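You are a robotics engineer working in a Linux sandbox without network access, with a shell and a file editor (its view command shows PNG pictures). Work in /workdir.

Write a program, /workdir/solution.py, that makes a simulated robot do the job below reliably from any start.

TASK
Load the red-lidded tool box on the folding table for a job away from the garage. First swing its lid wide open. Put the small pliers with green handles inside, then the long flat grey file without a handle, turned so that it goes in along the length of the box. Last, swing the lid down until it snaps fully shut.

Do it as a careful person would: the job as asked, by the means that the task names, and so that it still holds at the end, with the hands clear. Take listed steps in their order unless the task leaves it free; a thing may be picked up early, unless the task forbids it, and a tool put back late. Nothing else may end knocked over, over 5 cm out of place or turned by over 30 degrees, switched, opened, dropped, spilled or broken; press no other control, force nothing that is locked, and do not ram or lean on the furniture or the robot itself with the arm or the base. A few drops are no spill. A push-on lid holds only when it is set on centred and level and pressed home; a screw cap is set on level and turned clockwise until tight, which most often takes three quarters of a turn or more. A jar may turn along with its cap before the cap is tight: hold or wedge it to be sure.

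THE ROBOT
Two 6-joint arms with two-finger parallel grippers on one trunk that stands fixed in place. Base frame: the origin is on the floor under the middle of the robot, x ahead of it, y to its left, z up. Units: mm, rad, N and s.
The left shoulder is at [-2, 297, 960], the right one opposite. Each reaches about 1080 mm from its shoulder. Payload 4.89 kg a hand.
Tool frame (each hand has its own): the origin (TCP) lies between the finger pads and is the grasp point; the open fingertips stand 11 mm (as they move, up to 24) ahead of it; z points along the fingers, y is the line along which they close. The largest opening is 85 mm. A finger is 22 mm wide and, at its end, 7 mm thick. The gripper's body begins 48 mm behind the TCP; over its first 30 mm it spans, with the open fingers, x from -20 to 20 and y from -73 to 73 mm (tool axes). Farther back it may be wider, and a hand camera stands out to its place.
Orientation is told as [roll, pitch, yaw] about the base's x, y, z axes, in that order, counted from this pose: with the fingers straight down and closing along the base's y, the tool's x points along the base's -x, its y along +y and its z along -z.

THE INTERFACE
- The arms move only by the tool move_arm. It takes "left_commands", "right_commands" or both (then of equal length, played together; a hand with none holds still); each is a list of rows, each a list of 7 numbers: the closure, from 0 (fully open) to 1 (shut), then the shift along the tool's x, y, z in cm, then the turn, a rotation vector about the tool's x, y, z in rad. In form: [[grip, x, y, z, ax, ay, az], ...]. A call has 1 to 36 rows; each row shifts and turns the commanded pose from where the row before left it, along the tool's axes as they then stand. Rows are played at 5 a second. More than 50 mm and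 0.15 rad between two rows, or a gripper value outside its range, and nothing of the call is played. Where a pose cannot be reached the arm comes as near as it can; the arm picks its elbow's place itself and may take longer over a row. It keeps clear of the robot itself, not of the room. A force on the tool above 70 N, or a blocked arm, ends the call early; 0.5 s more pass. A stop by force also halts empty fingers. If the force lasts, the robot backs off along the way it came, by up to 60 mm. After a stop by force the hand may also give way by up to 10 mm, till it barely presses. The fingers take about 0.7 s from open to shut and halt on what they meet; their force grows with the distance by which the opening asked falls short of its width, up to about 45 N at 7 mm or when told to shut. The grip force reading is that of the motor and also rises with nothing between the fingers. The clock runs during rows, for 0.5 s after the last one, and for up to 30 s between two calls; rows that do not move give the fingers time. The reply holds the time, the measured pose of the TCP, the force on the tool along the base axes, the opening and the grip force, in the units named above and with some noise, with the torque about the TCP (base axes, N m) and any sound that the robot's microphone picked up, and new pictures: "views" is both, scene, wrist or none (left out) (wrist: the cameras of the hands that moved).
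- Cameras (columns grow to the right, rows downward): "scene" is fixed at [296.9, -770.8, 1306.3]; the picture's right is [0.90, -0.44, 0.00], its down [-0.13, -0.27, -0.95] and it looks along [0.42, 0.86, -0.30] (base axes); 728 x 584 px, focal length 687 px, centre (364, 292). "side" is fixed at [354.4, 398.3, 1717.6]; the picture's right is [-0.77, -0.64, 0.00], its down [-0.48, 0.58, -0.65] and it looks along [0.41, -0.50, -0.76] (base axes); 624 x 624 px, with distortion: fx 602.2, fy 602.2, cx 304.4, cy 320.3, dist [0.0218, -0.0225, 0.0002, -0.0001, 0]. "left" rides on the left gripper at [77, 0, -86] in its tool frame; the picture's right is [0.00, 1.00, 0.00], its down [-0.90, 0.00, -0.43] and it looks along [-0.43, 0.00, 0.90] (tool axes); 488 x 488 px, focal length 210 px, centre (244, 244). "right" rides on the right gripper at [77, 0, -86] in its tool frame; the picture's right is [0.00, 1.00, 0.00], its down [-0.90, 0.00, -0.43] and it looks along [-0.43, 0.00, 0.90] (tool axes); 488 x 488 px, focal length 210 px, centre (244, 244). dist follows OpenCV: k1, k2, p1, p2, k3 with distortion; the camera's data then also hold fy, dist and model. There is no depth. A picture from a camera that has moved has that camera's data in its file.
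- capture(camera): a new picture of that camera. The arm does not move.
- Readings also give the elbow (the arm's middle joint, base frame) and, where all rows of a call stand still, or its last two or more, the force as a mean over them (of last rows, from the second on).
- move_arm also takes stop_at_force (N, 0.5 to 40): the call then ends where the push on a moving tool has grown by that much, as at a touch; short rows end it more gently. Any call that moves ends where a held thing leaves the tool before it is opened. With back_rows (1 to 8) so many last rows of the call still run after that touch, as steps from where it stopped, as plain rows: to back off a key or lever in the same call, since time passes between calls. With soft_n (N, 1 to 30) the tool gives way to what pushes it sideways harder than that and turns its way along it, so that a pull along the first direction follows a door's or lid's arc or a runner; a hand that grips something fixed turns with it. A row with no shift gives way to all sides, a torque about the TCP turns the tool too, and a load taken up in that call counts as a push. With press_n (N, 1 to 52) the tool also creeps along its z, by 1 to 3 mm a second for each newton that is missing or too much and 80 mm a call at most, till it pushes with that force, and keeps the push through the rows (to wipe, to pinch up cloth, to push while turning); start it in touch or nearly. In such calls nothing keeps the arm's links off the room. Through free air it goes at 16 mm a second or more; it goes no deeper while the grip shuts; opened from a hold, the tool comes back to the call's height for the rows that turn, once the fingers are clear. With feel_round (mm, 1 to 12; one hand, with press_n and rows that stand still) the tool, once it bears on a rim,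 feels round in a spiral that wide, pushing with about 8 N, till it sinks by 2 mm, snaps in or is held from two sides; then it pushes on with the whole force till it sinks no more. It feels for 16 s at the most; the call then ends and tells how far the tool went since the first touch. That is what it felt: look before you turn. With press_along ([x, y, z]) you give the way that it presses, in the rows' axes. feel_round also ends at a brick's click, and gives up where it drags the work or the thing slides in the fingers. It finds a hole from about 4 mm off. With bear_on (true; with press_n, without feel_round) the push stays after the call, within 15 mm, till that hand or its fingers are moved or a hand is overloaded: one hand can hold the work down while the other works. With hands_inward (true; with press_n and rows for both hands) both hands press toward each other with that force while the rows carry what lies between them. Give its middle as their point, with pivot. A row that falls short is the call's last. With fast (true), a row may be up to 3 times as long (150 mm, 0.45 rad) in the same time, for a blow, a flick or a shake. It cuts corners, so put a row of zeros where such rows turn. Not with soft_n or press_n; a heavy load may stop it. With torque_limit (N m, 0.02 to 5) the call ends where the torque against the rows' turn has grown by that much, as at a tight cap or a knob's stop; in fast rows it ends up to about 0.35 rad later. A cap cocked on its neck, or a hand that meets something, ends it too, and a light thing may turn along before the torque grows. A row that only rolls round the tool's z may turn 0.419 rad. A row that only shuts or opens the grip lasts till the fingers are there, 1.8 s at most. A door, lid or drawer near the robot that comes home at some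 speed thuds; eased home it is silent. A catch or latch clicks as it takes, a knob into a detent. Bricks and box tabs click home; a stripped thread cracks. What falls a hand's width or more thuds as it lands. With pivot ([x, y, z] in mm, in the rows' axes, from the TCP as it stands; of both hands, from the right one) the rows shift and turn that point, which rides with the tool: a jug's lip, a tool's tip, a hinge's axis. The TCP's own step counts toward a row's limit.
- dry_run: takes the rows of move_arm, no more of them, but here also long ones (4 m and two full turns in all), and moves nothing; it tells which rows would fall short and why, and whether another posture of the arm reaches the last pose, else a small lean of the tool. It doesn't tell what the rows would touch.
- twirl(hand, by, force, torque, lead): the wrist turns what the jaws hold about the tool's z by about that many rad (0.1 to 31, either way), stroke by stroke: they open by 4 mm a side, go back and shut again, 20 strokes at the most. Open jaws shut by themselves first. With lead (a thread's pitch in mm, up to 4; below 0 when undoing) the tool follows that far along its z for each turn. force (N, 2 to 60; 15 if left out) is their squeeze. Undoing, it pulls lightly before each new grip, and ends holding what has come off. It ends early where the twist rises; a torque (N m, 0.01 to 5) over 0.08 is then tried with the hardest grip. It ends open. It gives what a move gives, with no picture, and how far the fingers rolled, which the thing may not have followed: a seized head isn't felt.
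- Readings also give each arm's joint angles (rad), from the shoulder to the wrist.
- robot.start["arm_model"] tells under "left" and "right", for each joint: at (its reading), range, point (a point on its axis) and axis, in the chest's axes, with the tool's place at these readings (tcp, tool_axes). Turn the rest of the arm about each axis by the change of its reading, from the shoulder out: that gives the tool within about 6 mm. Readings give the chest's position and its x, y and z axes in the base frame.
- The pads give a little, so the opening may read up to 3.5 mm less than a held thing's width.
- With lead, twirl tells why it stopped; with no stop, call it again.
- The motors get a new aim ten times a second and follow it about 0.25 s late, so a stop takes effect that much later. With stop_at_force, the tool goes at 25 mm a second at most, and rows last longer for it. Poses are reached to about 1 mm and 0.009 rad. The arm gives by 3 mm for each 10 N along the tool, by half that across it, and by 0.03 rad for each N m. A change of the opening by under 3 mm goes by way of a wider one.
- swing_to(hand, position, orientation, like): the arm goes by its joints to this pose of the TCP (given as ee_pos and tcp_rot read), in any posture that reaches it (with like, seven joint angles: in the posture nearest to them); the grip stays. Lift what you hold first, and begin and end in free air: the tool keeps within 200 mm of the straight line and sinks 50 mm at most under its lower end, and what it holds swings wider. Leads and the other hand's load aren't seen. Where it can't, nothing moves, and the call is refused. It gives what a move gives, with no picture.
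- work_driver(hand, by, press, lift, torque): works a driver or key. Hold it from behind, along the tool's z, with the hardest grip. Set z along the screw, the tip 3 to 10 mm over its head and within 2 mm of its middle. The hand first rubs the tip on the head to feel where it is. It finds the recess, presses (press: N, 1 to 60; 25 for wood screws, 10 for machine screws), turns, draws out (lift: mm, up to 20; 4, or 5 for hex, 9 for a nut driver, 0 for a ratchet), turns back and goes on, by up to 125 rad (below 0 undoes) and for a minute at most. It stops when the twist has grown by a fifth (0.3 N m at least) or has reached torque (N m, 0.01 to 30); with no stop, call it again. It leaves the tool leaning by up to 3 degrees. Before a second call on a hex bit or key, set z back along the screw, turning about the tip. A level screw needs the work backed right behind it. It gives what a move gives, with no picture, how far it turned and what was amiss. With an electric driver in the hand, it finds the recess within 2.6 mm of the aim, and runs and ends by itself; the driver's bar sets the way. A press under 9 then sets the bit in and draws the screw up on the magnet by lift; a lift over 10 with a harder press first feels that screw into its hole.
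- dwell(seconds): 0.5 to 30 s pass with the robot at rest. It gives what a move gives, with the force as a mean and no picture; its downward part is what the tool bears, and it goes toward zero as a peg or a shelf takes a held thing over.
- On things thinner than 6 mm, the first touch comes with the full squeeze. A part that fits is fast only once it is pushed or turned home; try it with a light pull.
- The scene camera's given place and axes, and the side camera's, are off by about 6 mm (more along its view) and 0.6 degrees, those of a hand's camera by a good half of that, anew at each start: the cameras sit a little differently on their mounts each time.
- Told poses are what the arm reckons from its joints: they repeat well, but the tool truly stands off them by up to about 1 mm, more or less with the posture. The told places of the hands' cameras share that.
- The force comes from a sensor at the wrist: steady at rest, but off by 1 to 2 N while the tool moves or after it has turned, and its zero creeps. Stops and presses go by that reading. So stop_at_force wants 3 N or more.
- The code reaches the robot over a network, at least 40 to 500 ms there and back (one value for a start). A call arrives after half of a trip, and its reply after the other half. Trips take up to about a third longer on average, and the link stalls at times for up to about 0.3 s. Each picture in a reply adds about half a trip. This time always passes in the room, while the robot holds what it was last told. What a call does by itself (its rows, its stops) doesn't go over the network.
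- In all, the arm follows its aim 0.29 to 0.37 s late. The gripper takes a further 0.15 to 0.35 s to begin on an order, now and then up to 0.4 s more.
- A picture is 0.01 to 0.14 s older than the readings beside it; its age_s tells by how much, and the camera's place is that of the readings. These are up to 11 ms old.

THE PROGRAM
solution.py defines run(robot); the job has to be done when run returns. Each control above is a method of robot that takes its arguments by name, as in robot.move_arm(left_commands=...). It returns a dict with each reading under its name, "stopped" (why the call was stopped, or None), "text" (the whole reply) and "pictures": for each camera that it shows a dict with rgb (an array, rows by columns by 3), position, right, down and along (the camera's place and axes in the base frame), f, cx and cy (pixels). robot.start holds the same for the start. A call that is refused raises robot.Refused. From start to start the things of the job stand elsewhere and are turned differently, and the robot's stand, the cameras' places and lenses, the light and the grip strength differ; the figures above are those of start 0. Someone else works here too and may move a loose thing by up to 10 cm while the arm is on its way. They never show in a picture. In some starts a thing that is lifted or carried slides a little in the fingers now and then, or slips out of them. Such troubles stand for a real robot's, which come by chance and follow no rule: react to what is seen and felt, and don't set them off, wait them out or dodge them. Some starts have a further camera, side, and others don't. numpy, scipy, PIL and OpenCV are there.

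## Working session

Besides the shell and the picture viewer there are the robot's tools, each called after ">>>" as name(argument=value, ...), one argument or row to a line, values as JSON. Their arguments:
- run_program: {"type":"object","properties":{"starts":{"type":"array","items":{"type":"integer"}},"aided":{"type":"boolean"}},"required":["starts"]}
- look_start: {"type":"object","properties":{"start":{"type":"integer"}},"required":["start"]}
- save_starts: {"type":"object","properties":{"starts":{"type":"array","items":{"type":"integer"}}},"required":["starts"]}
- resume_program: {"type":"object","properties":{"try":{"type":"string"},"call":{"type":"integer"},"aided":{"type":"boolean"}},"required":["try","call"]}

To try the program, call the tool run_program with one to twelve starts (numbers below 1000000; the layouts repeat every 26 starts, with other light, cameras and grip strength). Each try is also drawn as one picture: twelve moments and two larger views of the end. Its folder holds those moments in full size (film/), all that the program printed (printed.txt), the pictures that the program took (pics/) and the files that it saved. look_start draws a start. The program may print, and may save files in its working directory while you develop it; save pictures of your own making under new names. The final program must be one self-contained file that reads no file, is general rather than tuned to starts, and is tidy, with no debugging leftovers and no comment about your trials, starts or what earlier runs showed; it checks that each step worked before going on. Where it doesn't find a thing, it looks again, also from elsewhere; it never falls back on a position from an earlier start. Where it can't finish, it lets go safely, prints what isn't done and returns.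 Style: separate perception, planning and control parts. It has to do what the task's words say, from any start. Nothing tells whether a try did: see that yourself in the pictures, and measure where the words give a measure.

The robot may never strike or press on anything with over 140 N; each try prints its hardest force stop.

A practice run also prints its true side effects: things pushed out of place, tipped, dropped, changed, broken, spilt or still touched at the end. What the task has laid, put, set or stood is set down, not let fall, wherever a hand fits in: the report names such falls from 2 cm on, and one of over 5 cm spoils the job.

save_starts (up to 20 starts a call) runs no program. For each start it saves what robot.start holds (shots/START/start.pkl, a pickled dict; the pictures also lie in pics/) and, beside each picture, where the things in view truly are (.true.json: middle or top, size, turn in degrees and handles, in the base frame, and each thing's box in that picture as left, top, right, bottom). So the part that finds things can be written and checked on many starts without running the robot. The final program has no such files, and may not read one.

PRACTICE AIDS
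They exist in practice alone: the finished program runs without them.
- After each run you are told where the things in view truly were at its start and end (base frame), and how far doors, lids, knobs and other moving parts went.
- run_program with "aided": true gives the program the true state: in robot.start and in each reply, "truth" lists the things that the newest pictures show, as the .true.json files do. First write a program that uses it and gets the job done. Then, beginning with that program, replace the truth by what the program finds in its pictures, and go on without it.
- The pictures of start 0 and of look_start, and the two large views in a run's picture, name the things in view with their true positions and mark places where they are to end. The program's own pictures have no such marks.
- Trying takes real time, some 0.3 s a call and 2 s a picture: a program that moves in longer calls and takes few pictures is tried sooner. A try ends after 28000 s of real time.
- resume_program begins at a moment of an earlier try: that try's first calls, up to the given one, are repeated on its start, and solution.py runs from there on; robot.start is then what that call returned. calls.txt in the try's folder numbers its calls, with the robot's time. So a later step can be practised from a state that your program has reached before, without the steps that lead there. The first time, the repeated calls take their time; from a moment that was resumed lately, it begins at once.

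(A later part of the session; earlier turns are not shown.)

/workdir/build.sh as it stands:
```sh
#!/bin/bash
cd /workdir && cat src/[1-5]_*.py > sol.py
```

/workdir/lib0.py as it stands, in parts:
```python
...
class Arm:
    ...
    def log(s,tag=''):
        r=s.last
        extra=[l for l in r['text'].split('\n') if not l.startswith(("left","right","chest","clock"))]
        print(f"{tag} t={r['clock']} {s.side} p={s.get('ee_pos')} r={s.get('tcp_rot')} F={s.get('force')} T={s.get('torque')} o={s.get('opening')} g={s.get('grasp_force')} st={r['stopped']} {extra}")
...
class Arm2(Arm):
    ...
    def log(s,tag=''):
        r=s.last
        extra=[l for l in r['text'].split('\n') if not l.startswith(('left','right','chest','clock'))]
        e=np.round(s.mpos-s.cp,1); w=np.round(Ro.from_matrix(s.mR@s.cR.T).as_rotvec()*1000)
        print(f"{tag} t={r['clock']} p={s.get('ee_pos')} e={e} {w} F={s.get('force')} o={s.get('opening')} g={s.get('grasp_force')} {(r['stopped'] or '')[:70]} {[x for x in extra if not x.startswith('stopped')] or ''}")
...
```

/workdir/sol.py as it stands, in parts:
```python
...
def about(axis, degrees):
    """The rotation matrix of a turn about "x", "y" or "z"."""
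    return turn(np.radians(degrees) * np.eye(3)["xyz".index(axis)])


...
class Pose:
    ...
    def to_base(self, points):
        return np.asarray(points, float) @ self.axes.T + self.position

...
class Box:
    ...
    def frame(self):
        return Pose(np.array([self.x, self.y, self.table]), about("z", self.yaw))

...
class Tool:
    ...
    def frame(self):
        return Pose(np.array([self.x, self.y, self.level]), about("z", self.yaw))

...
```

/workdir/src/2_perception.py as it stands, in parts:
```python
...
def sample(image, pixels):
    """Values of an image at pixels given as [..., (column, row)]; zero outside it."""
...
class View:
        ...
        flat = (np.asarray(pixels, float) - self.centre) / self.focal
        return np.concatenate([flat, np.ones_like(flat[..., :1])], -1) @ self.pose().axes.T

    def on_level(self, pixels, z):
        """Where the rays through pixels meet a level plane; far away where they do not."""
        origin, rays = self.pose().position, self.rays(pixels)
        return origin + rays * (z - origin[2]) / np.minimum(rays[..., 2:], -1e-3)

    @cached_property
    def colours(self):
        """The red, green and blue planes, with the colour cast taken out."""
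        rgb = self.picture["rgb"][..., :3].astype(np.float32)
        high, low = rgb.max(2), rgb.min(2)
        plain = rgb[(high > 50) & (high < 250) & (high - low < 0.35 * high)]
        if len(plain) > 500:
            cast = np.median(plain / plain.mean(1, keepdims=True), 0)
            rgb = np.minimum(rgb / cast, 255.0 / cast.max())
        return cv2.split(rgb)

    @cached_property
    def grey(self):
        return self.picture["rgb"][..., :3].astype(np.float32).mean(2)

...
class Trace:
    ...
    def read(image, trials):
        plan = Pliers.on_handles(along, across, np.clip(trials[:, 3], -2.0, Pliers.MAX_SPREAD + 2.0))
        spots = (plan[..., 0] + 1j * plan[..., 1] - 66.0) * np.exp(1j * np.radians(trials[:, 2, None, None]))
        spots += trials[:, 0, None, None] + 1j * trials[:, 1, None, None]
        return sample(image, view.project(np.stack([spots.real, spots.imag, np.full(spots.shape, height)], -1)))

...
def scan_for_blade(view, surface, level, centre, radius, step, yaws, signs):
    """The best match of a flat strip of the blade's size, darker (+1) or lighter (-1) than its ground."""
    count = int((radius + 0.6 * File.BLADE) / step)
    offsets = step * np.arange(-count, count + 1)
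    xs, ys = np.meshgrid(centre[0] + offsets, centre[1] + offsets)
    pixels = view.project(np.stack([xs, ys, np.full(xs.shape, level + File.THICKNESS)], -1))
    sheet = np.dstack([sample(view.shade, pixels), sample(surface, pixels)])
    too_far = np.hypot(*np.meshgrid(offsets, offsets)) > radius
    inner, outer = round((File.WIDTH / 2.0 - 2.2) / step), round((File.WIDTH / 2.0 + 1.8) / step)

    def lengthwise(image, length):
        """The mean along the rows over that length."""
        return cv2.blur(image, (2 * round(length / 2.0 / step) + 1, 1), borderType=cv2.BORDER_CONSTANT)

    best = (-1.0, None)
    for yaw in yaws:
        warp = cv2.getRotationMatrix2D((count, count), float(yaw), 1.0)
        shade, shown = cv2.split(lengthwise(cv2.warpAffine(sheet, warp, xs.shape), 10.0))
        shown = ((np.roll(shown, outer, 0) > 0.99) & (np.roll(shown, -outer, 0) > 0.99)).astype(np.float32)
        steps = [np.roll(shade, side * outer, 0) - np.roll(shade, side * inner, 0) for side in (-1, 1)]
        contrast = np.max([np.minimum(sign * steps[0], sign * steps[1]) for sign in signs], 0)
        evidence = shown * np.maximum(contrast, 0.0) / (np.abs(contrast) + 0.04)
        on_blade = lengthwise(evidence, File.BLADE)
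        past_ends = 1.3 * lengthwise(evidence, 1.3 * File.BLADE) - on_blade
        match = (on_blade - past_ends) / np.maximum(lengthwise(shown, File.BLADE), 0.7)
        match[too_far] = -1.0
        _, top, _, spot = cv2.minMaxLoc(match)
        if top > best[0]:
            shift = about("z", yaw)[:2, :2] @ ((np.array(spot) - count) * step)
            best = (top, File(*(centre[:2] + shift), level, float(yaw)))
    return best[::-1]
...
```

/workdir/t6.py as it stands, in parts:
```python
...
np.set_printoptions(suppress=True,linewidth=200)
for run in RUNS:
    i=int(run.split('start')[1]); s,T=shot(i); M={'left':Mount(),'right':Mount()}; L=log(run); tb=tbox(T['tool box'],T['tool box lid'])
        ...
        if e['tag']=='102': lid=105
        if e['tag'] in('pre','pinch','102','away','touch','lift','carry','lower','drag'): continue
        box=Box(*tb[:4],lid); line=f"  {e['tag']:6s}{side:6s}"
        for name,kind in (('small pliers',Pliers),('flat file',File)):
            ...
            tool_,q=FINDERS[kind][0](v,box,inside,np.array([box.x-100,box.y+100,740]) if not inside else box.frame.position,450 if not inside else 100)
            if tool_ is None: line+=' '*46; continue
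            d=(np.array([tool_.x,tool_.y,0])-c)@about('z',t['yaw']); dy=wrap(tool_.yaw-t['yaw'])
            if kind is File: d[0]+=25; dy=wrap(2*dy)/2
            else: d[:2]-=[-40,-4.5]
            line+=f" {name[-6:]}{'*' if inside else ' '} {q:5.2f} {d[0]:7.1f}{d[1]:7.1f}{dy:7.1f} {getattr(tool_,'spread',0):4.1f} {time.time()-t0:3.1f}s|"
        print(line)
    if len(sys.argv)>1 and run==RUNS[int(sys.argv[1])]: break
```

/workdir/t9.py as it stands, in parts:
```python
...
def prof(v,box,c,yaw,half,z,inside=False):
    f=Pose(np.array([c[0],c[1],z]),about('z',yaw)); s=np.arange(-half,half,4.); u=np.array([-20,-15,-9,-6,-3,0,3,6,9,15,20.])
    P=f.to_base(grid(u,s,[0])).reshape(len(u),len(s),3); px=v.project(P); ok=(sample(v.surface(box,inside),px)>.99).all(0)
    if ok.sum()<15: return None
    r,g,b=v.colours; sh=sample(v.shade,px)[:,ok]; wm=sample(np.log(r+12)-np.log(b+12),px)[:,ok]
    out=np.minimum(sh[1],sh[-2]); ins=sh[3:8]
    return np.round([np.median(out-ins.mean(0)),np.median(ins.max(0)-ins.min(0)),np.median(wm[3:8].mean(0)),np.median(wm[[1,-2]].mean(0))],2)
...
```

```bash
cd /workdir && sed -i 's/P=f.to_base(grid(u,s,\[0\]))/P=f.to_base(grid(u,s,[0])[:,[1,0,2]])/' t9.py && python3 t9.py
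```

```text
008_start5
   file 14 [-0.54  0.02  0.02 -0.05] [ 0.19  0.05  0.04 -0.02] [0.49 0.91 0.07 0.01]
   mallet 12 [-0.28  0.41 -0.02 -0.01] [0.32 0.56 0.   0.02] [0.68 1.07 0.02 0.08]
   in 1 [0.01 0.08 0.04 0.  ] [0.01 0.08 0.04 0.  ] [0.01 0.08 0.04 0.  ]
009_start1
   file 12 [ 0.05  0.02  0.02 -0.04] [ 0.36  0.03  0.04 -0.02] [0.53 0.11 0.07 0.01]
   mallet 10 [-0.37  0.25 -0.04 -0.01] [ 0.35  0.45 -0.03  0.  ] [0.52 0.87 0.01 0.03]
   in 1 [-0.35  0.02  0.04  0.02] [-0.35  0.02  0.04  0.02] [-0.35  0.02  0.04  0.02]
009_start2
   file 13 [ 0.    0.02  0.02 -0.05] [ 0.37  0.04  0.03 -0.02] [ 0.48  0.09  0.06 -0.  ]
   mallet 10 [-0.27  0.26 -0.03 -0.02] [ 0.5   0.46 -0.02 -0.  ] [ 0.59  0.94 -0.01  0.07]
009_start3
   file 9 [ 0.11  0.03  0.04 -0.04] [ 0.2   0.04  0.04 -0.03] [ 0.53  0.15  0.07 -0.  ]
   mallet 10 [-0.01  0.18 -0.02 -0.  ] [ 0.39  0.34 -0.01  0.01] [0.59 0.75 0.04 0.11]
   in 1 [-0.36  0.03  0.04  0.04] [-0.36  0.03  0.04  0.04] [-0.36  0.03  0.04  0.04]
009_start4
   file 13 [ 0.05  0.02  0.02 -0.04] [ 0.36  0.03  0.04 -0.03] [ 0.5   0.21  0.06 -0.  ]
   mallet 10 [-0.33  0.28 -0.03 -0.01] [ 0.49  0.52 -0.03  0.  ] [ 0.61  0.93 -0.01  0.04]
   in 1 [-0.39  0.02  0.04  0.01] [-0.39  0.02  0.04  0.01] [-0.39  0.02  0.04  0.01]
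009_start6
   file 14 [ 0.04  0.02  0.02 -0.04] [ 0.24  0.04  0.04 -0.03] [ 0.64  0.24  0.07 -0.  ]
   mallet 12 [-0.21  0.24 -0.04 -0.01] [ 0.22  0.42 -0.02  0.01] [0.43 0.8  0.03 0.05]
   in 1 [-0.33  0.03  0.02  0.02] [-0.33  0.03  0.02  0.02] [-0.33  0.03  0.02  0.02]
009_start7
   file 13 [-0.07  0.02  0.01 -0.04] [ 0.35  0.04  0.04 -0.02] [ 0.59  0.12  0.08 -0.  ]
   mallet 12 [-0.29  0.19 -0.04 -0.01] [ 0.09  0.4  -0.03  0.  ] [ 0.39  0.78 -0.    0.04]
009_start9
   file 13 [ 0.11  0.03  0.02 -0.04] [ 0.32  0.04  0.04 -0.03] [ 0.5   0.14  0.06 -0.01]
   mallet 10 [-0.04  0.41 -0.05 -0.01] [ 0.27  0.54 -0.02  0.  ] [0.57 0.99 0.   0.08]
   in 1 [-0.31  0.04  0.02 -0.  ] [-0.31  0.04  0.02  0.  ] [-0.31  0.04  0.02 -0.  ]
009_start11
   file 12 [ 0.07  0.02  0.   -0.04] [0.23 0.04 0.03 0.  ] [ 0.52  0.1   0.07 -0.  ]
   mallet 10 [-0.33  0.27 -0.02 -0.01] [0.5  0.48 0.   0.01] [0.62 1.02 0.03 0.09]
```

```bash
cd /workdir && python3 - <<'E'
s=open('src/2_perception.py').read()
s=s.replace('''    @cached_property
    def redness(self):''','''    @cached_property
    def warmth(self):
        red, _, blue = self.colours
        return np.log(red + 12.0) - np.log(blue + 12.0)

    @cached_property
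    def redness(self):''')
s=s.replace('''    sheet = np.dstack([sample(view.shade, pixels), sample(surface, pixels)])
''','''    # Seen against the table the blade is warmer in colour, even where it mirrors as much light.
    sheet = np.dstack([sample(image, pixels) for image in (view.shade, view.shade - 3.0 * view.warmth, surface)])
''')
old=s[s.index("        shade, shown = cv2.split("):s.index("        on_blade = ")]
s=s.replace(old,'''        shade, tone, shown = cv2.split(lengthwise(cv2.warpAffine(sheet, warp, xs.shape), 10.0))
        shown = ((np.roll(shown, outer, 0) > 0.99) & (np.roll(shown, -outer, 0) > 0.99)).astype(np.float32)
        steps = [np.roll(tone, side * outer, 0) - np.roll(tone, side * inner, 0) for side in (-1, 1)]
        contrast = np.maximum(np.max([np.minimum(sign * steps[0], sign * steps[1]) for sign in signs], 0), 0.0)
        unevenness = cv2.morphologyEx(shade, cv2.MORPH_GRADIENT, np.ones((2 * round(6.0 / step) + 1, 1)))
        evidence = shown * contrast / (contrast + 0.04) * np.clip((0.3 - unevenness) / 0.15, 0.0, 1.0)
''')
open('src/2_perception.py','w').write(s)
s=open('t6.py').read()
s=s.replace("d[0]+=25","d[0]+=22").replace("else: d[:2]-=[-40,-4.5]","else: d=(tool_.frame.to_base([66,0,0])-c)@about('z',t['yaw'])-[26,-4.5,0]")
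s=s.replace("for run in RUNS:","for run in RUNS[int(sys.argv[1]):int(sys.argv[2])]:").replace("    if len(sys.argv)>1 and run==RUNS[int(sys.argv[1])]: break\n","")
s=s.replace("line=f\"  {e['tag']:6s}{side:6s}\"","line=f\"{e['tag']:6s}{side[0]}\"").replace("line+=' '*46","line+=' '*33").replace(" {name[-6:]}{'*' if inside else ' '}"," {'*' if inside else ' '}").replace("{d[0]:7.1f}{d[1]:7.1f}{dy:7.1f}","{d[0]:5.0f}{d[1]:7.1f}{dy:6.1f}").replace(" {time.time()-t0:3.1f}s|","|")
s=s.replace("'lower','drag')","'lower','drag','up')")
open('t6.py','w').write(s)
E
./build.sh; (timeout 550 python3 -u t6.py 0 4 > /tmp/a.txt & timeout 550 python3 -u t6.py 4 9 > /tmp/b.txt; wait); cat /tmp/a.txt /tmp/b.txt
```

```text
008_start5
calR  r    0.90     3   -1.9   0.1  0.3|    0.77    -6    1.3  -0.6  0.0|
calR  r    0.87     5   -0.8  -0.6  0.3|    0.78    -3    0.2  -1.2  0.0|
calR  r    0.24   -46  -27.2 104.8  2.5|    0.74    -4    1.8   0.0  0.0|
calR  r    0.54    -3   -3.6  -6.6  0.0|    0.89    -7    0.3  -0.6  0.0|
open  r    0.93     3   -1.4  -0.0  0.4|    0.81    -4    1.6  -0.9  0.0|
calL  l    0.76     1   -0.5   0.9  0.3|    0.87    -3   -0.8   0.0  0.0|
calL  l    0.99     0    0.3   0.5  0.1|    0.86   -11    0.4   0.9  0.0|
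calL  l    0.96     2   -0.1  -0.5  0.3|    0.80   -10    0.3   0.6  0.0|
calL  l    0.87     1   -1.0   0.2  0.5|    0.81   -17   -0.6  -0.3  0.0|
over  l    1.00    -1   -0.0   1.7  0.0|    0.21   -98  -94.8   8.4  0.0|
over2 l    0.93     2   -0.1   1.9  0.0|    0.35  -208  -15.6  21.9  0.0|
file  r *  0.59     1   -3.3  -0.5  0.0|    0.81    -4    1.1  -1.2  0.0|
over  r                                     0.87    -6    0.2  -0.6  0.0|
over2 r                                     0.65   -97   -0.4  -0.6  0.0|
over  r *  0.69     2   -0.9  -2.2  2.5|    0.88    -6   -0.8  -0.5  0.0|
over2 s                                     0.66   -50  -15.4  -0.5  0.0|
over2 r                                     0.75    -9   -1.8   1.3  0.0|
check r *  0.72     3   -1.3  -1.2  0.7| *  0.68    15    2.7  -0.5  0.0|
009_start1
calR  r    0.86     3   -2.1  -0.4  0.1|    0.87    -3    0.3   0.0  0.0|
calR  r    0.81     3   -2.0  -0.3  0.3|    0.85    -1    1.1  -1.5  0.0|
calR  r                                     0.80    19    1.2  -0.6  0.0|
calR  r    0.53     1   -6.9 171.7  0.0|    0.93    -2    0.2  -0.3  0.0|
open  r    0.91     5   -0.9   0.5  0.2|    0.33   493  201.3  43.8  0.0|
empty r    0.87     5   -1.4  -0.5  0.0|    0.86    -5    1.8  -0.6  0.0|
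calL  l    0.97    -1   -1.6   0.5  0.0|    0.90    -3    2.3   0.3  0.0|
calL  l    1.00    -1    0.6   0.1  0.0|    0.90    -9   -0.2  -1.2  0.0|
calL  l    0.99     1   -2.0   0.3  0.2|    0.90    -7    2.8  -0.9  0.0|
calL  l    0.87    -0   -1.8   0.3  0.2|    0.94    -8    1.8  -0.3  0.0|
over  l    1.00     1    0.2   0.3  0.2|    0.50   -40    0.8   0.0  0.0|
over2 l    0.94     3    0.2   1.4  0.0|    0.35  -115   37.1  17.4  0.0|
file  r *  0.57     3   -5.3  -1.2  0.9|    0.86    -4   -0.2   0.3  0.0|
over  r *  0.63     2   -2.4  -1.1  2.6|    0.84    -6    1.1  -1.2  0.0|
over2 r                                     0.74   -28   -0.7   0.0  0.0|
check r *  0.75     3   -1.7  -1.8  1.9| *  0.85    -6    1.8   0.3  0.0|
009_start2
calR  r    0.88     2    0.6  -0.3  0.2|    0.83    -5   -1.1  -0.4  0.0|
calR  r    0.86     1    0.8  -0.1  0.3|    0.87    -0   -0.5  -0.4  0.0|
calR  r                                     0.58    52   -0.8  -2.5  0.0|
calR  r    0.54     4   -2.1 171.5  0.6|    0.39  -229  247.8 -33.1  0.0|
open  r    0.93     1    1.8   0.2  0.3|    0.39   516  235.7  45.2  0.0|
empty r    0.95     4    1.1  -0.0  0.1|    0.89    -3   -1.0  -1.3  0.0|
calL  l    0.89     1    0.5   0.7  0.3|    0.82    -3    0.0  -0.4  0.0|
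calL  l    0.99     1   -1.3   0.5  0.0|    0.93   -11    1.6   0.2  0.0|
calL  l    0.98     3    0.8   0.3  0.0|    0.89    -1   -1.0  -0.1  0.0|
calL  l    0.87     3   -0.1   0.6  0.1|    0.91    37   -0.7  -0.4  0.0|
over  l    1.00     2   -0.8   1.6  0.0|    0.85   -19    0.7  -1.6  0.0|
over2 l    0.94     4   -1.0   2.6  0.0|    0.48   -12   -1.1  -2.8  0.0|
file  r *  0.66    -0   -1.8  -1.3  1.5|    0.83    -5   -2.0  -0.7  0.0|
over  r *  0.64     3   29.2   2.5  3.8|    0.79    -6   -0.9  -1.3  0.0|
over2 r                                     0.71    50   -0.2   1.3  0.0|
check r *  0.82     3    0.6  -0.4  1.2|    0.83    -7   -1.3   0.1  0.0|
009_start3
calR  r    0.90     1   -0.9  -0.5  0.1|    0.85    -4    0.1   0.9  0.0|
calR  r    0.85     2   -0.9  -1.0  0.1|    0.86    -4    0.8   0.9  0.0|
calR  r                                     0.85    -6    0.6   0.9  0.0|
calR  r    0.46    -5   -4.2 170.0  1.3|    0.92    -3   -0.4   0.3  0.0|
open  r    0.89     4   -0.5   0.2  0.1|    0.48  -212  523.5 -11.1  0.0|
empty r    0.92     5   -1.2  -0.6  0.0|    0.86    -7    1.6   0.6  0.0|
calL  l    0.89     1    0.9   0.3  0.3|    0.90    -3   -1.4   0.0  0.0|
calL  l    0.98     2    0.2   0.0  0.0|    0.46  -343    2.4  -5.1  0.0|
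calL  l    0.97     0   -0.6  -0.2  0.0|    0.36  -297  229.5 -45.3  0.0|
calL  l    0.92     1   -0.7   0.5  0.4|    0.50  -120    5.6  -9.3  0.0|
over  l    1.00     2   -0.1   0.5  0.0|    0.34  -235   85.7  19.5  0.0|
over2 l    0.89     4   -0.2   0.3  0.0|    0.40  -237   83.1   8.7  0.0|
file  r *  0.54     4   -6.0   0.2  0.7|    0.85    -5    0.1   0.3  0.0|
over  r *  0.65     5   -3.6   0.8  2.0|    0.89    -6    0.6  -0.3  0.0|
over2 r                                     0.68   -20    1.6   0.3  0.0|
check r *  0.82     1   -1.1  -0.4  0.6| *  0.86    -4   -0.2   0.3  0.0|
009_start4
calR  r    0.88     3   -0.7  -0.6  0.1|    0.87    -7   -0.7  -0.7  0.0|
calR  r    0.89     2    1.4  -0.4  0.0|    0.86     0   -2.2   0.5  0.0|
calR  r                                     0.66    48    1.3  -0.7  0.0|
calR  r    0.48     1   -3.3 169.3  1.2|    0.76    23   -1.7  -0.1  0.0|
open  r    0.86     6    1.1   0.2  0.3|    0.49  -108  480.5 -16.9  0.0|
empty r    0.92     8   -0.2  -0.6  0.3|    0.87   -12   -1.1  -1.3  0.0|
calL  l    0.95     1   -1.6   0.6  0.1|    0.81    -0    0.8   0.5  0.0|
calL  l    1.00     0    0.3   0.1  0.0|    0.93    -9    0.4  -1.0  0.0|
calL  l    0.99     2   -1.5   0.1  0.2|    0.88    -6    1.8  -1.0  0.0|
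calL  l    0.84     1   -1.7   0.7  0.0|    0.80    10    1.6  -0.7  0.0|
over  l    1.00    -1   -0.1   0.9  0.1|    0.76   -10    0.9  -1.0  0.0|
over2 l    0.93     4   -0.2   1.9  0.0|    0.53   -85    1.1   0.5  0.0|
file  r *  0.56     0    0.3  -0.3  6.3|    0.86    -6   -0.7  -0.7  0.0|
over  r *  0.63    -1   -1.3  -2.1  1.0|    0.82    -6    0.3  -1.0  0.0|
over2 r                                     0.56   -26   -0.4   1.1  0.0|
check r *  0.73     4    0.8  -0.9  0.5| *  0.86    -6   -0.8  -0.6  0.0|
009_start6
calR  r    0.90     1   -0.6   0.1  0.4|    0.81    -4    0.3   0.4  0.0|
calR  r    0.85     1   -1.8  -0.6  0.3|    0.81    -4    0.9  -0.5  0.0|
calR  r                                     0.77     2    0.7  -0.8  0.0|
calR  r    0.49    -1   -4.2 171.3  0.9|    0.89    -7   -0.7   0.1  0.0|
open  r    0.90     1   -0.4   0.1  0.1|    0.85    -4   -0.2   0.1  0.0|
empty r    0.92     2   -0.3  -0.3  0.0|    0.79    -4    0.9  -0.2  0.0|
calL  l    0.85    -1   -0.4   0.4  0.1|    0.86    -2    0.2  -0.8  0.0|
calL  l    0.97     1    0.9  -0.1  0.0|    0.66   -49   -1.1   2.8  0.0|
calL  l    0.97     1   -1.4  -0.1  0.0|    0.71   -44    0.7   1.0  0.0|
calL  l    0.91     1   -1.2   0.3  0.4|    0.70   -46   -0.9   0.7  0.0|
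over  l    1.00     2    0.2   0.2  0.0|    0.36  -219   -0.4  31.9  0.0|
over2 l    0.90     4    0.2   1.0  0.0|    0.41  -225   -7.0  20.8  0.0|
file  r *  0.55     2   -4.5  -0.3  1.2|    0.81    -4   -0.2   0.1  0.0|
over  r                                     0.88    -5   -0.7   0.1  0.0|
over2 r                                     0.72     0   -0.1   0.3  0.0|
over  r *  0.61     4   -4.5  -0.3  1.9|    0.83    -8   -0.3  -0.9  0.0|
over2 r                                     0.73   -15    1.5   0.0  0.0|
check r *  0.85     1   -1.7  -0.9  1.4| *  0.87    -4    1.3   0.3  0.0|
009_start7
calR  r    0.88    -0   -0.6  -0.1  0.1|    0.91    -1    0.3   0.7  0.0|
calR  r    0.82     0   -2.0  -0.6  0.1|    0.78    22    1.7   0.4  0.0|
calR  r    0.31   -60    5.1 106.4 21.4|    0.32   539   47.2  57.4  0.0|
calR  r    0.44    -5   -3.1 169.5  2.8|    0.49   -94  230.7 -34.4  0.0|
open  r    0.89    -0    0.5   0.4  0.0|    0.53   -37  188.3 -34.7  0.0|
empty r    0.89     2    0.7  -0.5  0.0|    0.92     6    0.8   0.1  0.0|
calL  l    0.95    -1    0.4   0.2  0.1|    0.90    -6   -0.2  -0.8  0.0|
calL  l    0.99     0    0.3   0.1  0.0|    0.89    -5   -0.2  -1.1  0.0|
calL  l    0.98     1   -0.3  -0.0  0.0|    0.86    -4    0.8  -1.1  0.0|
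calL  l    0.87     0   -0.4   0.4  0.1|    0.89    -5   -0.2  -0.8  0.0|
over  l    1.00     3   -0.2   0.4  0.0|    0.87    -4    1.8  -0.2  0.0|
over2 l    0.92     4   -0.6   0.9  0.0|    0.78    25    2.1   0.1  0.0|
file  r    0.97     1   -1.4  -1.0  0.0|    0.80    -5   -0.2  -0.5  0.0|
over  r    0.99     1   -1.2  -0.8  0.3|    0.74    -4    1.8  -0.5  0.0|
over2 r    0.97     2   -1.5  -2.1  0.5|    0.54   -21    2.5  -0.2  0.0|
check r *  0.90     1   -3.8  -1.9  6.2|    0.93    -1    1.8  -0.8  0.0|
009_start9
calR  r    0.88     3   -3.1  -0.2  0.3|    0.88    -3    2.4  -0.5  0.0|
calR  r    0.89     6   -3.0   0.0  0.4|    0.88    -8    0.4  -1.1  0.0|
calR  r                                     0.62    68    1.2  -0.8  0.0|
calR  r    0.43     7    6.3 148.0 18.5|    0.62    30    0.3   0.4  0.0|
open  r    0.87     2   -2.8   0.1  0.3|    0.36   552  188.9  41.5  0.0|
empty r    0.95     3   -2.3  -0.4  0.1|    0.89    -4    1.9  -0.8  0.0|
calL  l    0.93    -0    2.1   0.7  0.1|    0.78    -0   -2.6   0.1  0.0|
calL  l    0.99     2    0.5   0.4  0.0|    0.93    -9   -0.5  -0.5  0.0|
calL  l    0.99     1    1.0   0.4  0.1|    0.89    -3   -0.6  -1.1  0.0|
calL  l    0.91     0    1.0   1.0  0.2|    0.78    38   -1.4  -0.8  0.0|
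over  l    1.00     1    0.9   1.7  0.0|    0.86    -8   -0.5  -1.1  0.0|
over2 l    0.90     0   -0.4   0.2  0.0|    0.51    -9   -1.7  -2.0  0.0|
file  r *  0.51     1   -5.2   1.1  5.7|    0.85    -6    1.4  -0.5  0.0|
over  r *  0.68     5    3.7  -1.4  0.0|    0.86    -9   -0.5  -0.5  0.0|
over2 r                                     0.69   -41   -1.2   0.4  0.0|
check r *  0.74     1   -2.7   0.3  0.0| *  0.85    -4    3.3   0.0  0.0|
009_start11
calR  r    0.89     3   -0.2  -0.1  0.3|    0.79    -4    0.8   0.6  0.0|
calR  r    0.87     5   -0.2   0.1  0.3|    0.80    -4   -0.2  -0.3  0.0|
calR  r    0.28   -58   -2.9 104.5 19.3|    0.57    -6    0.3  -0.3  0.0|
calR  r    0.55     4   -2.1 173.5  1.9|    0.91    -4    0.8   0.0  0.0|
open  r    0.91     1    0.4   0.3  0.2|    0.60   -58    1.7   0.9  0.0|
empty r    0.91     2    0.7   0.0  0.1|    0.64    -6    0.8   0.0  0.0|
calL  l    0.93     2   -1.1   0.8  0.5|    0.90    -5    0.8  -0.3  0.0|
calL  l    0.99    -0   -0.4   0.0  0.0|    0.48   -80    1.9   2.1  0.0|
calL  l    0.99     3   -0.4   0.0  0.0|    0.78   -24    1.3  -0.3  0.0|
calL  l    0.88     1   -1.4   0.5  0.1|    0.77   -11    0.8   0.0  0.0|
over  l    1.00    -0    0.1   1.5  0.0|    0.29   -47 -112.3  51.3  0.0|
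over2 l    0.89     4    0.5   2.0  0.0|    0.44  -202  -23.2  30.0  0.0|
file  r *  0.48     6   -5.2   0.3  1.0|    0.83    -6   -0.7  -0.3  0.0|
over  r *  0.62     7   -2.8  -0.6  1.9|    0.88    -4   -0.2   0.3  0.0|
over2 r                                     0.90   -17    0.9   0.6  0.0|
check r *  0.83     3   -1.6  -1.0  1.7|    0.80    -5    1.5   1.1  0.0|
```

```bash
cd /workdir && cat build.sh && cat src/1_models.py
```

```text
#!/bin/bash
cd /workdir && cat src/[1-5]_*.py > sol.py
"""Load the tool box: swing its lid open, put in the pliers and then the file, and shut it.

Units are mm, N and degrees. Points are in the robot's base frame unless said otherwise.
The file has five parts: models of the things, perception, planning, control and the job.
"""
import itertools
from dataclasses import dataclass, replace
from functools import cached_property, lru_cache

import cv2
import numpy as np
from scipy.optimize import least_squares
from scipy.spatial import cKDTree
from scipy.spatial.transform import Rotation


# ======================================================================================
# Models: geometry, the hand, the box and the two tools
# ======================================================================================

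UP = np.array([0.0, 0.0, 1.0])
FULL_OPENING = 85.0


def turn(rotation_vector):
    """The rotation matrix of a rotation vector in rad."""
    return cv2.Rodrigues(np.asarray(rotation_vector, float))[0]


def about(axis, degrees):
    """The rotation matrix of a turn about "x", "y" or "z"."""
    return turn(np.radians(degrees) * np.eye(3)["xyz".index(axis)])


def wrap(degrees):
    return (degrees + 180.0) % 360.0 - 180.0


def grid(xs, ys, zs):
    return np.array(list(itertools.product(xs, ys, zs)), float)


def between(low, high, step):
    return np.linspace(low, high, max(2, int(np.ceil(abs(high - low) / step)) + 1))


def tool_axes(heading=0.0, pitch=0.0, roll=0.0):
    """Fingers down, with the camera behind them; a pitch leans them toward the heading."""
    return about("z", heading) @ about("y", -pitch) @ about("x", roll) @ np.diag([-1.0, 1.0, -1.0])


@dataclass(frozen=True)
class Pose:
    position: np.ndarray
    axes: np.ndarray

    def to_base(self, points):
        return np.asarray(points, float) @ self.axes.T + self.position

    def to_local(self, points):
        return (np.asarray(points, float) - self.position) @ self.axes

    def shifted(self, shift):
        return Pose(self.position + shift, self.axes)


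def tip_reach(opening):
    """How far the fingertips stand ahead of the TCP: they swing forward as they close."""
    sine = 0.656 - (FULL_OPENING - opening) / 114.3
    return 11.0 + 53.8 * (np.sqrt(1.0 - sine ** 2) - 0.755)


@lru_cache(maxsize=None)
def hand_shell(opening):
    """Points on the outside of a hand and its camera, in the tool's frame."""
    tip, half = tip_reach(opening), opening / 2.0
    knuckle = 68.0 + 0.2 * max(opening - 55.0, 0.0)
    # Each section is z, least x, greatest x and half the width in y.
    gripper = [(tip, -11, 11, half + 8), (tip - 36, -11, 11, half + 17), (tip - 50, -20, 20, half + 32),
               (-68, -20, 20, knuckle), (-88, -20, 20, knuckle), (-96, -38, 38, 42), (-240, -40, 40, 42)]
    camera = [(-79, 66, 99, 14), (-116, 38, 99, 14)]
    socket = [(-79, -56, -35, 14), (-121, -56, -35, 14)]
    points = []
    for part in (gripper, camera, socket):
        for first, second in zip(part, part[1:]):
            for share in between(0.0, 1.0, 8.0 / abs(second[0] - first[0])):
                z, low, high, side = (1.0 - share) * np.array(first) + share * np.array(second)
                points += [grid((low, high), between(-side, side, 16), [z]),
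                           grid(between(low, high, 16), (-side, side), [z])]
    return np.concatenate(points)


def rounded_outline(half_x, half_y, radius, z):
    """Points round a rectangle with round corners."""
    x, y = half_x - radius, half_y - radius
    arc = np.radians(np.linspace(0.0, 90.0, 5))
    quarter = np.concatenate([grid([half_x], between(0, y, 30), [z]), grid(between(0, x, 30), [half_y], [z]),
                              np.stack([x + radius * np.cos(arc), y + radius * np.sin(arc), np.full(5, z)], 1)])
    return np.concatenate([quarter * (sx, sy, 1) for sx in (-1, 1) for sy in (-1, 1)])


def block_distance(points, half_sizes):
    """The signed distance of points from a block about the origin."""
    excess = np.abs(points) - half_sizes
    return np.linalg.norm(np.maximum(excess, 0.0), axis=-1) + np.minimum(excess.max(-1), 0.0)


@dataclass(frozen=True)
class Box:
    """The tool box. Its frame lies on the table under its middle, x to the hinge, y along it."""
    x: float
    y: float
    table: float
    yaw: float
    lid: float

    HALF = np.array([104.0, 200.0])
    RIM = 124.0
    FLOOR = 5.0
    WALL = 3.0
    TAPER = 8.0
    LATCH_PLATES = 8.0
    HINGE = np.array([105.5, 0.0, 125.0])
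    LID_STOP = 105.0
    # In the lid's frame, which lies on the hinge and has the box's axes when the lid is shut:
    LID_MIDDLE = np.array([-106.8, 0.0, 28.0])
    LID_HALF = np.array([103.5, 198.9, 28.0])
    LID_SECTIONS = ((-0.3, 0.0), (41.0, 1.0), (46.8, 2.1), (51.9, 5.5), (55.3, 10.5), (56.4, 16.2))
    LID_CORNER = 15.4
    TAB = np.array([-215.0, 0.0, 5.3])
    TAB_WIDTH = 70.0

    @cached_property
    def frame(self):
        return Pose(np.array([self.x, self.y, self.table]), about("z", self.yaw))

    @cached_property
    def lid_frame(self):
        return Pose(self.frame.to_base(self.HINGE), self.frame.axes @ about("y", self.lid))

    @property
    def numbers(self):
        return np.array([self.x, self.y, self.table, self.yaw, self.lid])

    @staticmethod
    @lru_cache(maxsize=None)
    def lid_shell():
        """Points on the outside of the lid, in its frame."""
        sections = [rounded_outline(*(Box.LID_HALF[:2] - inset), max(Box.LID_CORNER - inset, 1.0), height)
                    for height, inset in Box.LID_SECTIONS]
        return np.concatenate(sections) + Box.LID_MIDDLE * (1, 0, 0)

    def holds(self, point):
        """Whether a point lies over the box's floor."""
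        return bool(block_distance(self.frame.to_local(point)[:2], self.HALF) < 0.0)

    def clearance(self, points, inside):
        """The least distance of points from the walls and the lid; below zero past a wall."""
        local = self.frame.to_local(points)
        height = local[..., 2]
        taper = self.TAPER * np.clip(1.0 - height / self.RIM, 0.0, 1.0)
        outward = block_distance(local[..., :2], self.HALF - taper[..., None])
        if inside:
            beside = -outward - self.WALL
        else:
            plates = (local[..., 0] < 0.0) & (np.abs(np.abs(local[..., 1]) - 122.0) < 45.0)
            beside = outward - self.LATCH_PLATES * plates
        walls = np.where(height > self.RIM, np.hypot(np.maximum(beside, 0.0), height - self.RIM), beside)
        lid = block_distance(self.lid_frame.to_local(points) - self.LID_MIDDLE, self.LID_HALF)
        return float(min(walls.min(), lid.min()))


@dataclass(frozen=True)
class Hold:
    """A place where the fingers can close across a tool, and the way that it runs there."""
    point: np.ndarray
    direction: float
    cost: float


@dataclass(frozen=True)
class Tool:
    """A tool that lies flat on a level surface, with its frame on that surface."""
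    x: float
    y: float
    level: float
    yaw: float

    @cached_property
    def frame(self):
        return Pose(np.array([self.x, self.y, self.level]), about("z", self.yaw))

    @property
    def middle(self):
        return self.body.mean(0)

    def shifted(self, shift):
        return replace(self, x=self.x + shift[0], y=self.y + shift[1])


@dataclass(frozen=True)
class Pliers(Tool):
    """Their frame lies under the joint, with x toward the ends of the handles."""
    spread: float = 0.0

    NAME = "pliers"
    THICKNESS = 12.0
    WIDTH = 12.3
    OPENING = 22.0
    LEANS = ((0, 0), (0, 8), (0, -8), (0, 15), (0, -15), (15, 0), (-15, 0))
    MAX_SPREAD = 28.0
    SLEEVE = np.array([(28, 11.0), (36, 11.8), (44, 13.0), (56, 14.4), (68, 15.0), (80, 15.0), (92, 14.6), (106, 13.7)])

    @classmethod
    def on_handles(cls, along, across, spread):
        """Plan positions on both handles, as [..., handle, point, xy], for one or many spreads."""
        along = np.asarray(along, float)
        aside = np.interp(along, *cls.SLEEVE.T) + across
        angle = np.radians(np.asarray(spread, float) / 2.0)[..., None]
        one = np.stack([along * np.cos(angle) - aside * np.sin(angle),
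                        along * np.sin(angle) + aside * np.cos(angle)], -1)
        return np.stack([one, one * (1, -1)], -3)

    @cached_property
    def body(self):
        along, across = grid(between(26, 109, 6), (-6, 0, 6), [0]).T[:2]
        plan = np.concatenate([self.on_handles(along, across, self.spread).reshape(-1, 2),
                               grid(between(-28, 26, 6), (-10, 0, 10), [0])[:, :2]])
        return self.frame.to_base(np.c_[plan, np.full(len(plan), self.THICKNESS / 2.0)])

    def holds(self):
        for along, cost in ((66.0, 0.0), (55.0, 0.6), (80.0, 1.0)):
            for start, middle, end in self.on_handles([along - 10, along, along + 10], 0.0, self.spread):
                slant = np.degrees(np.arctan2(*(end - start)[::-1]))
                yield Hold(self.frame.to_base([*middle, 0.0]), self.yaw + slant, cost)


@dataclass(frozen=True)
class File(Tool):
    """Its frame lies under the middle of the blade. Room for the tang is left at both ends."""
    NAME = "file"
    THICKNESS = 4.0
    WIDTH = 24.4
    OPENING = 38.0
    LEANS = ((0, 0),)
    BLADE = 200.0
    TANG = 52.0

    @cached_property
    def body(self):
        end, side, z = self.BLADE / 2.0, self.WIDTH / 2.0, [self.THICKNESS / 2.0]
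        tang = grid(between(end, end + self.TANG, 6), (-4, 4), z)
        return self.frame.to_base(np.concatenate([grid(between(-end, end, 6), (-side, -4, 4, side), z),
                                                  tang, tang * (-1, 1, 1)]))

    def holds(self):
        for along in (0.0, -14.0, 14.0, -28.0, 28.0):
            yield Hold(self.frame.to_base([along, 0.0, 0.0]), self.yaw, abs(along) / 14.0)
```

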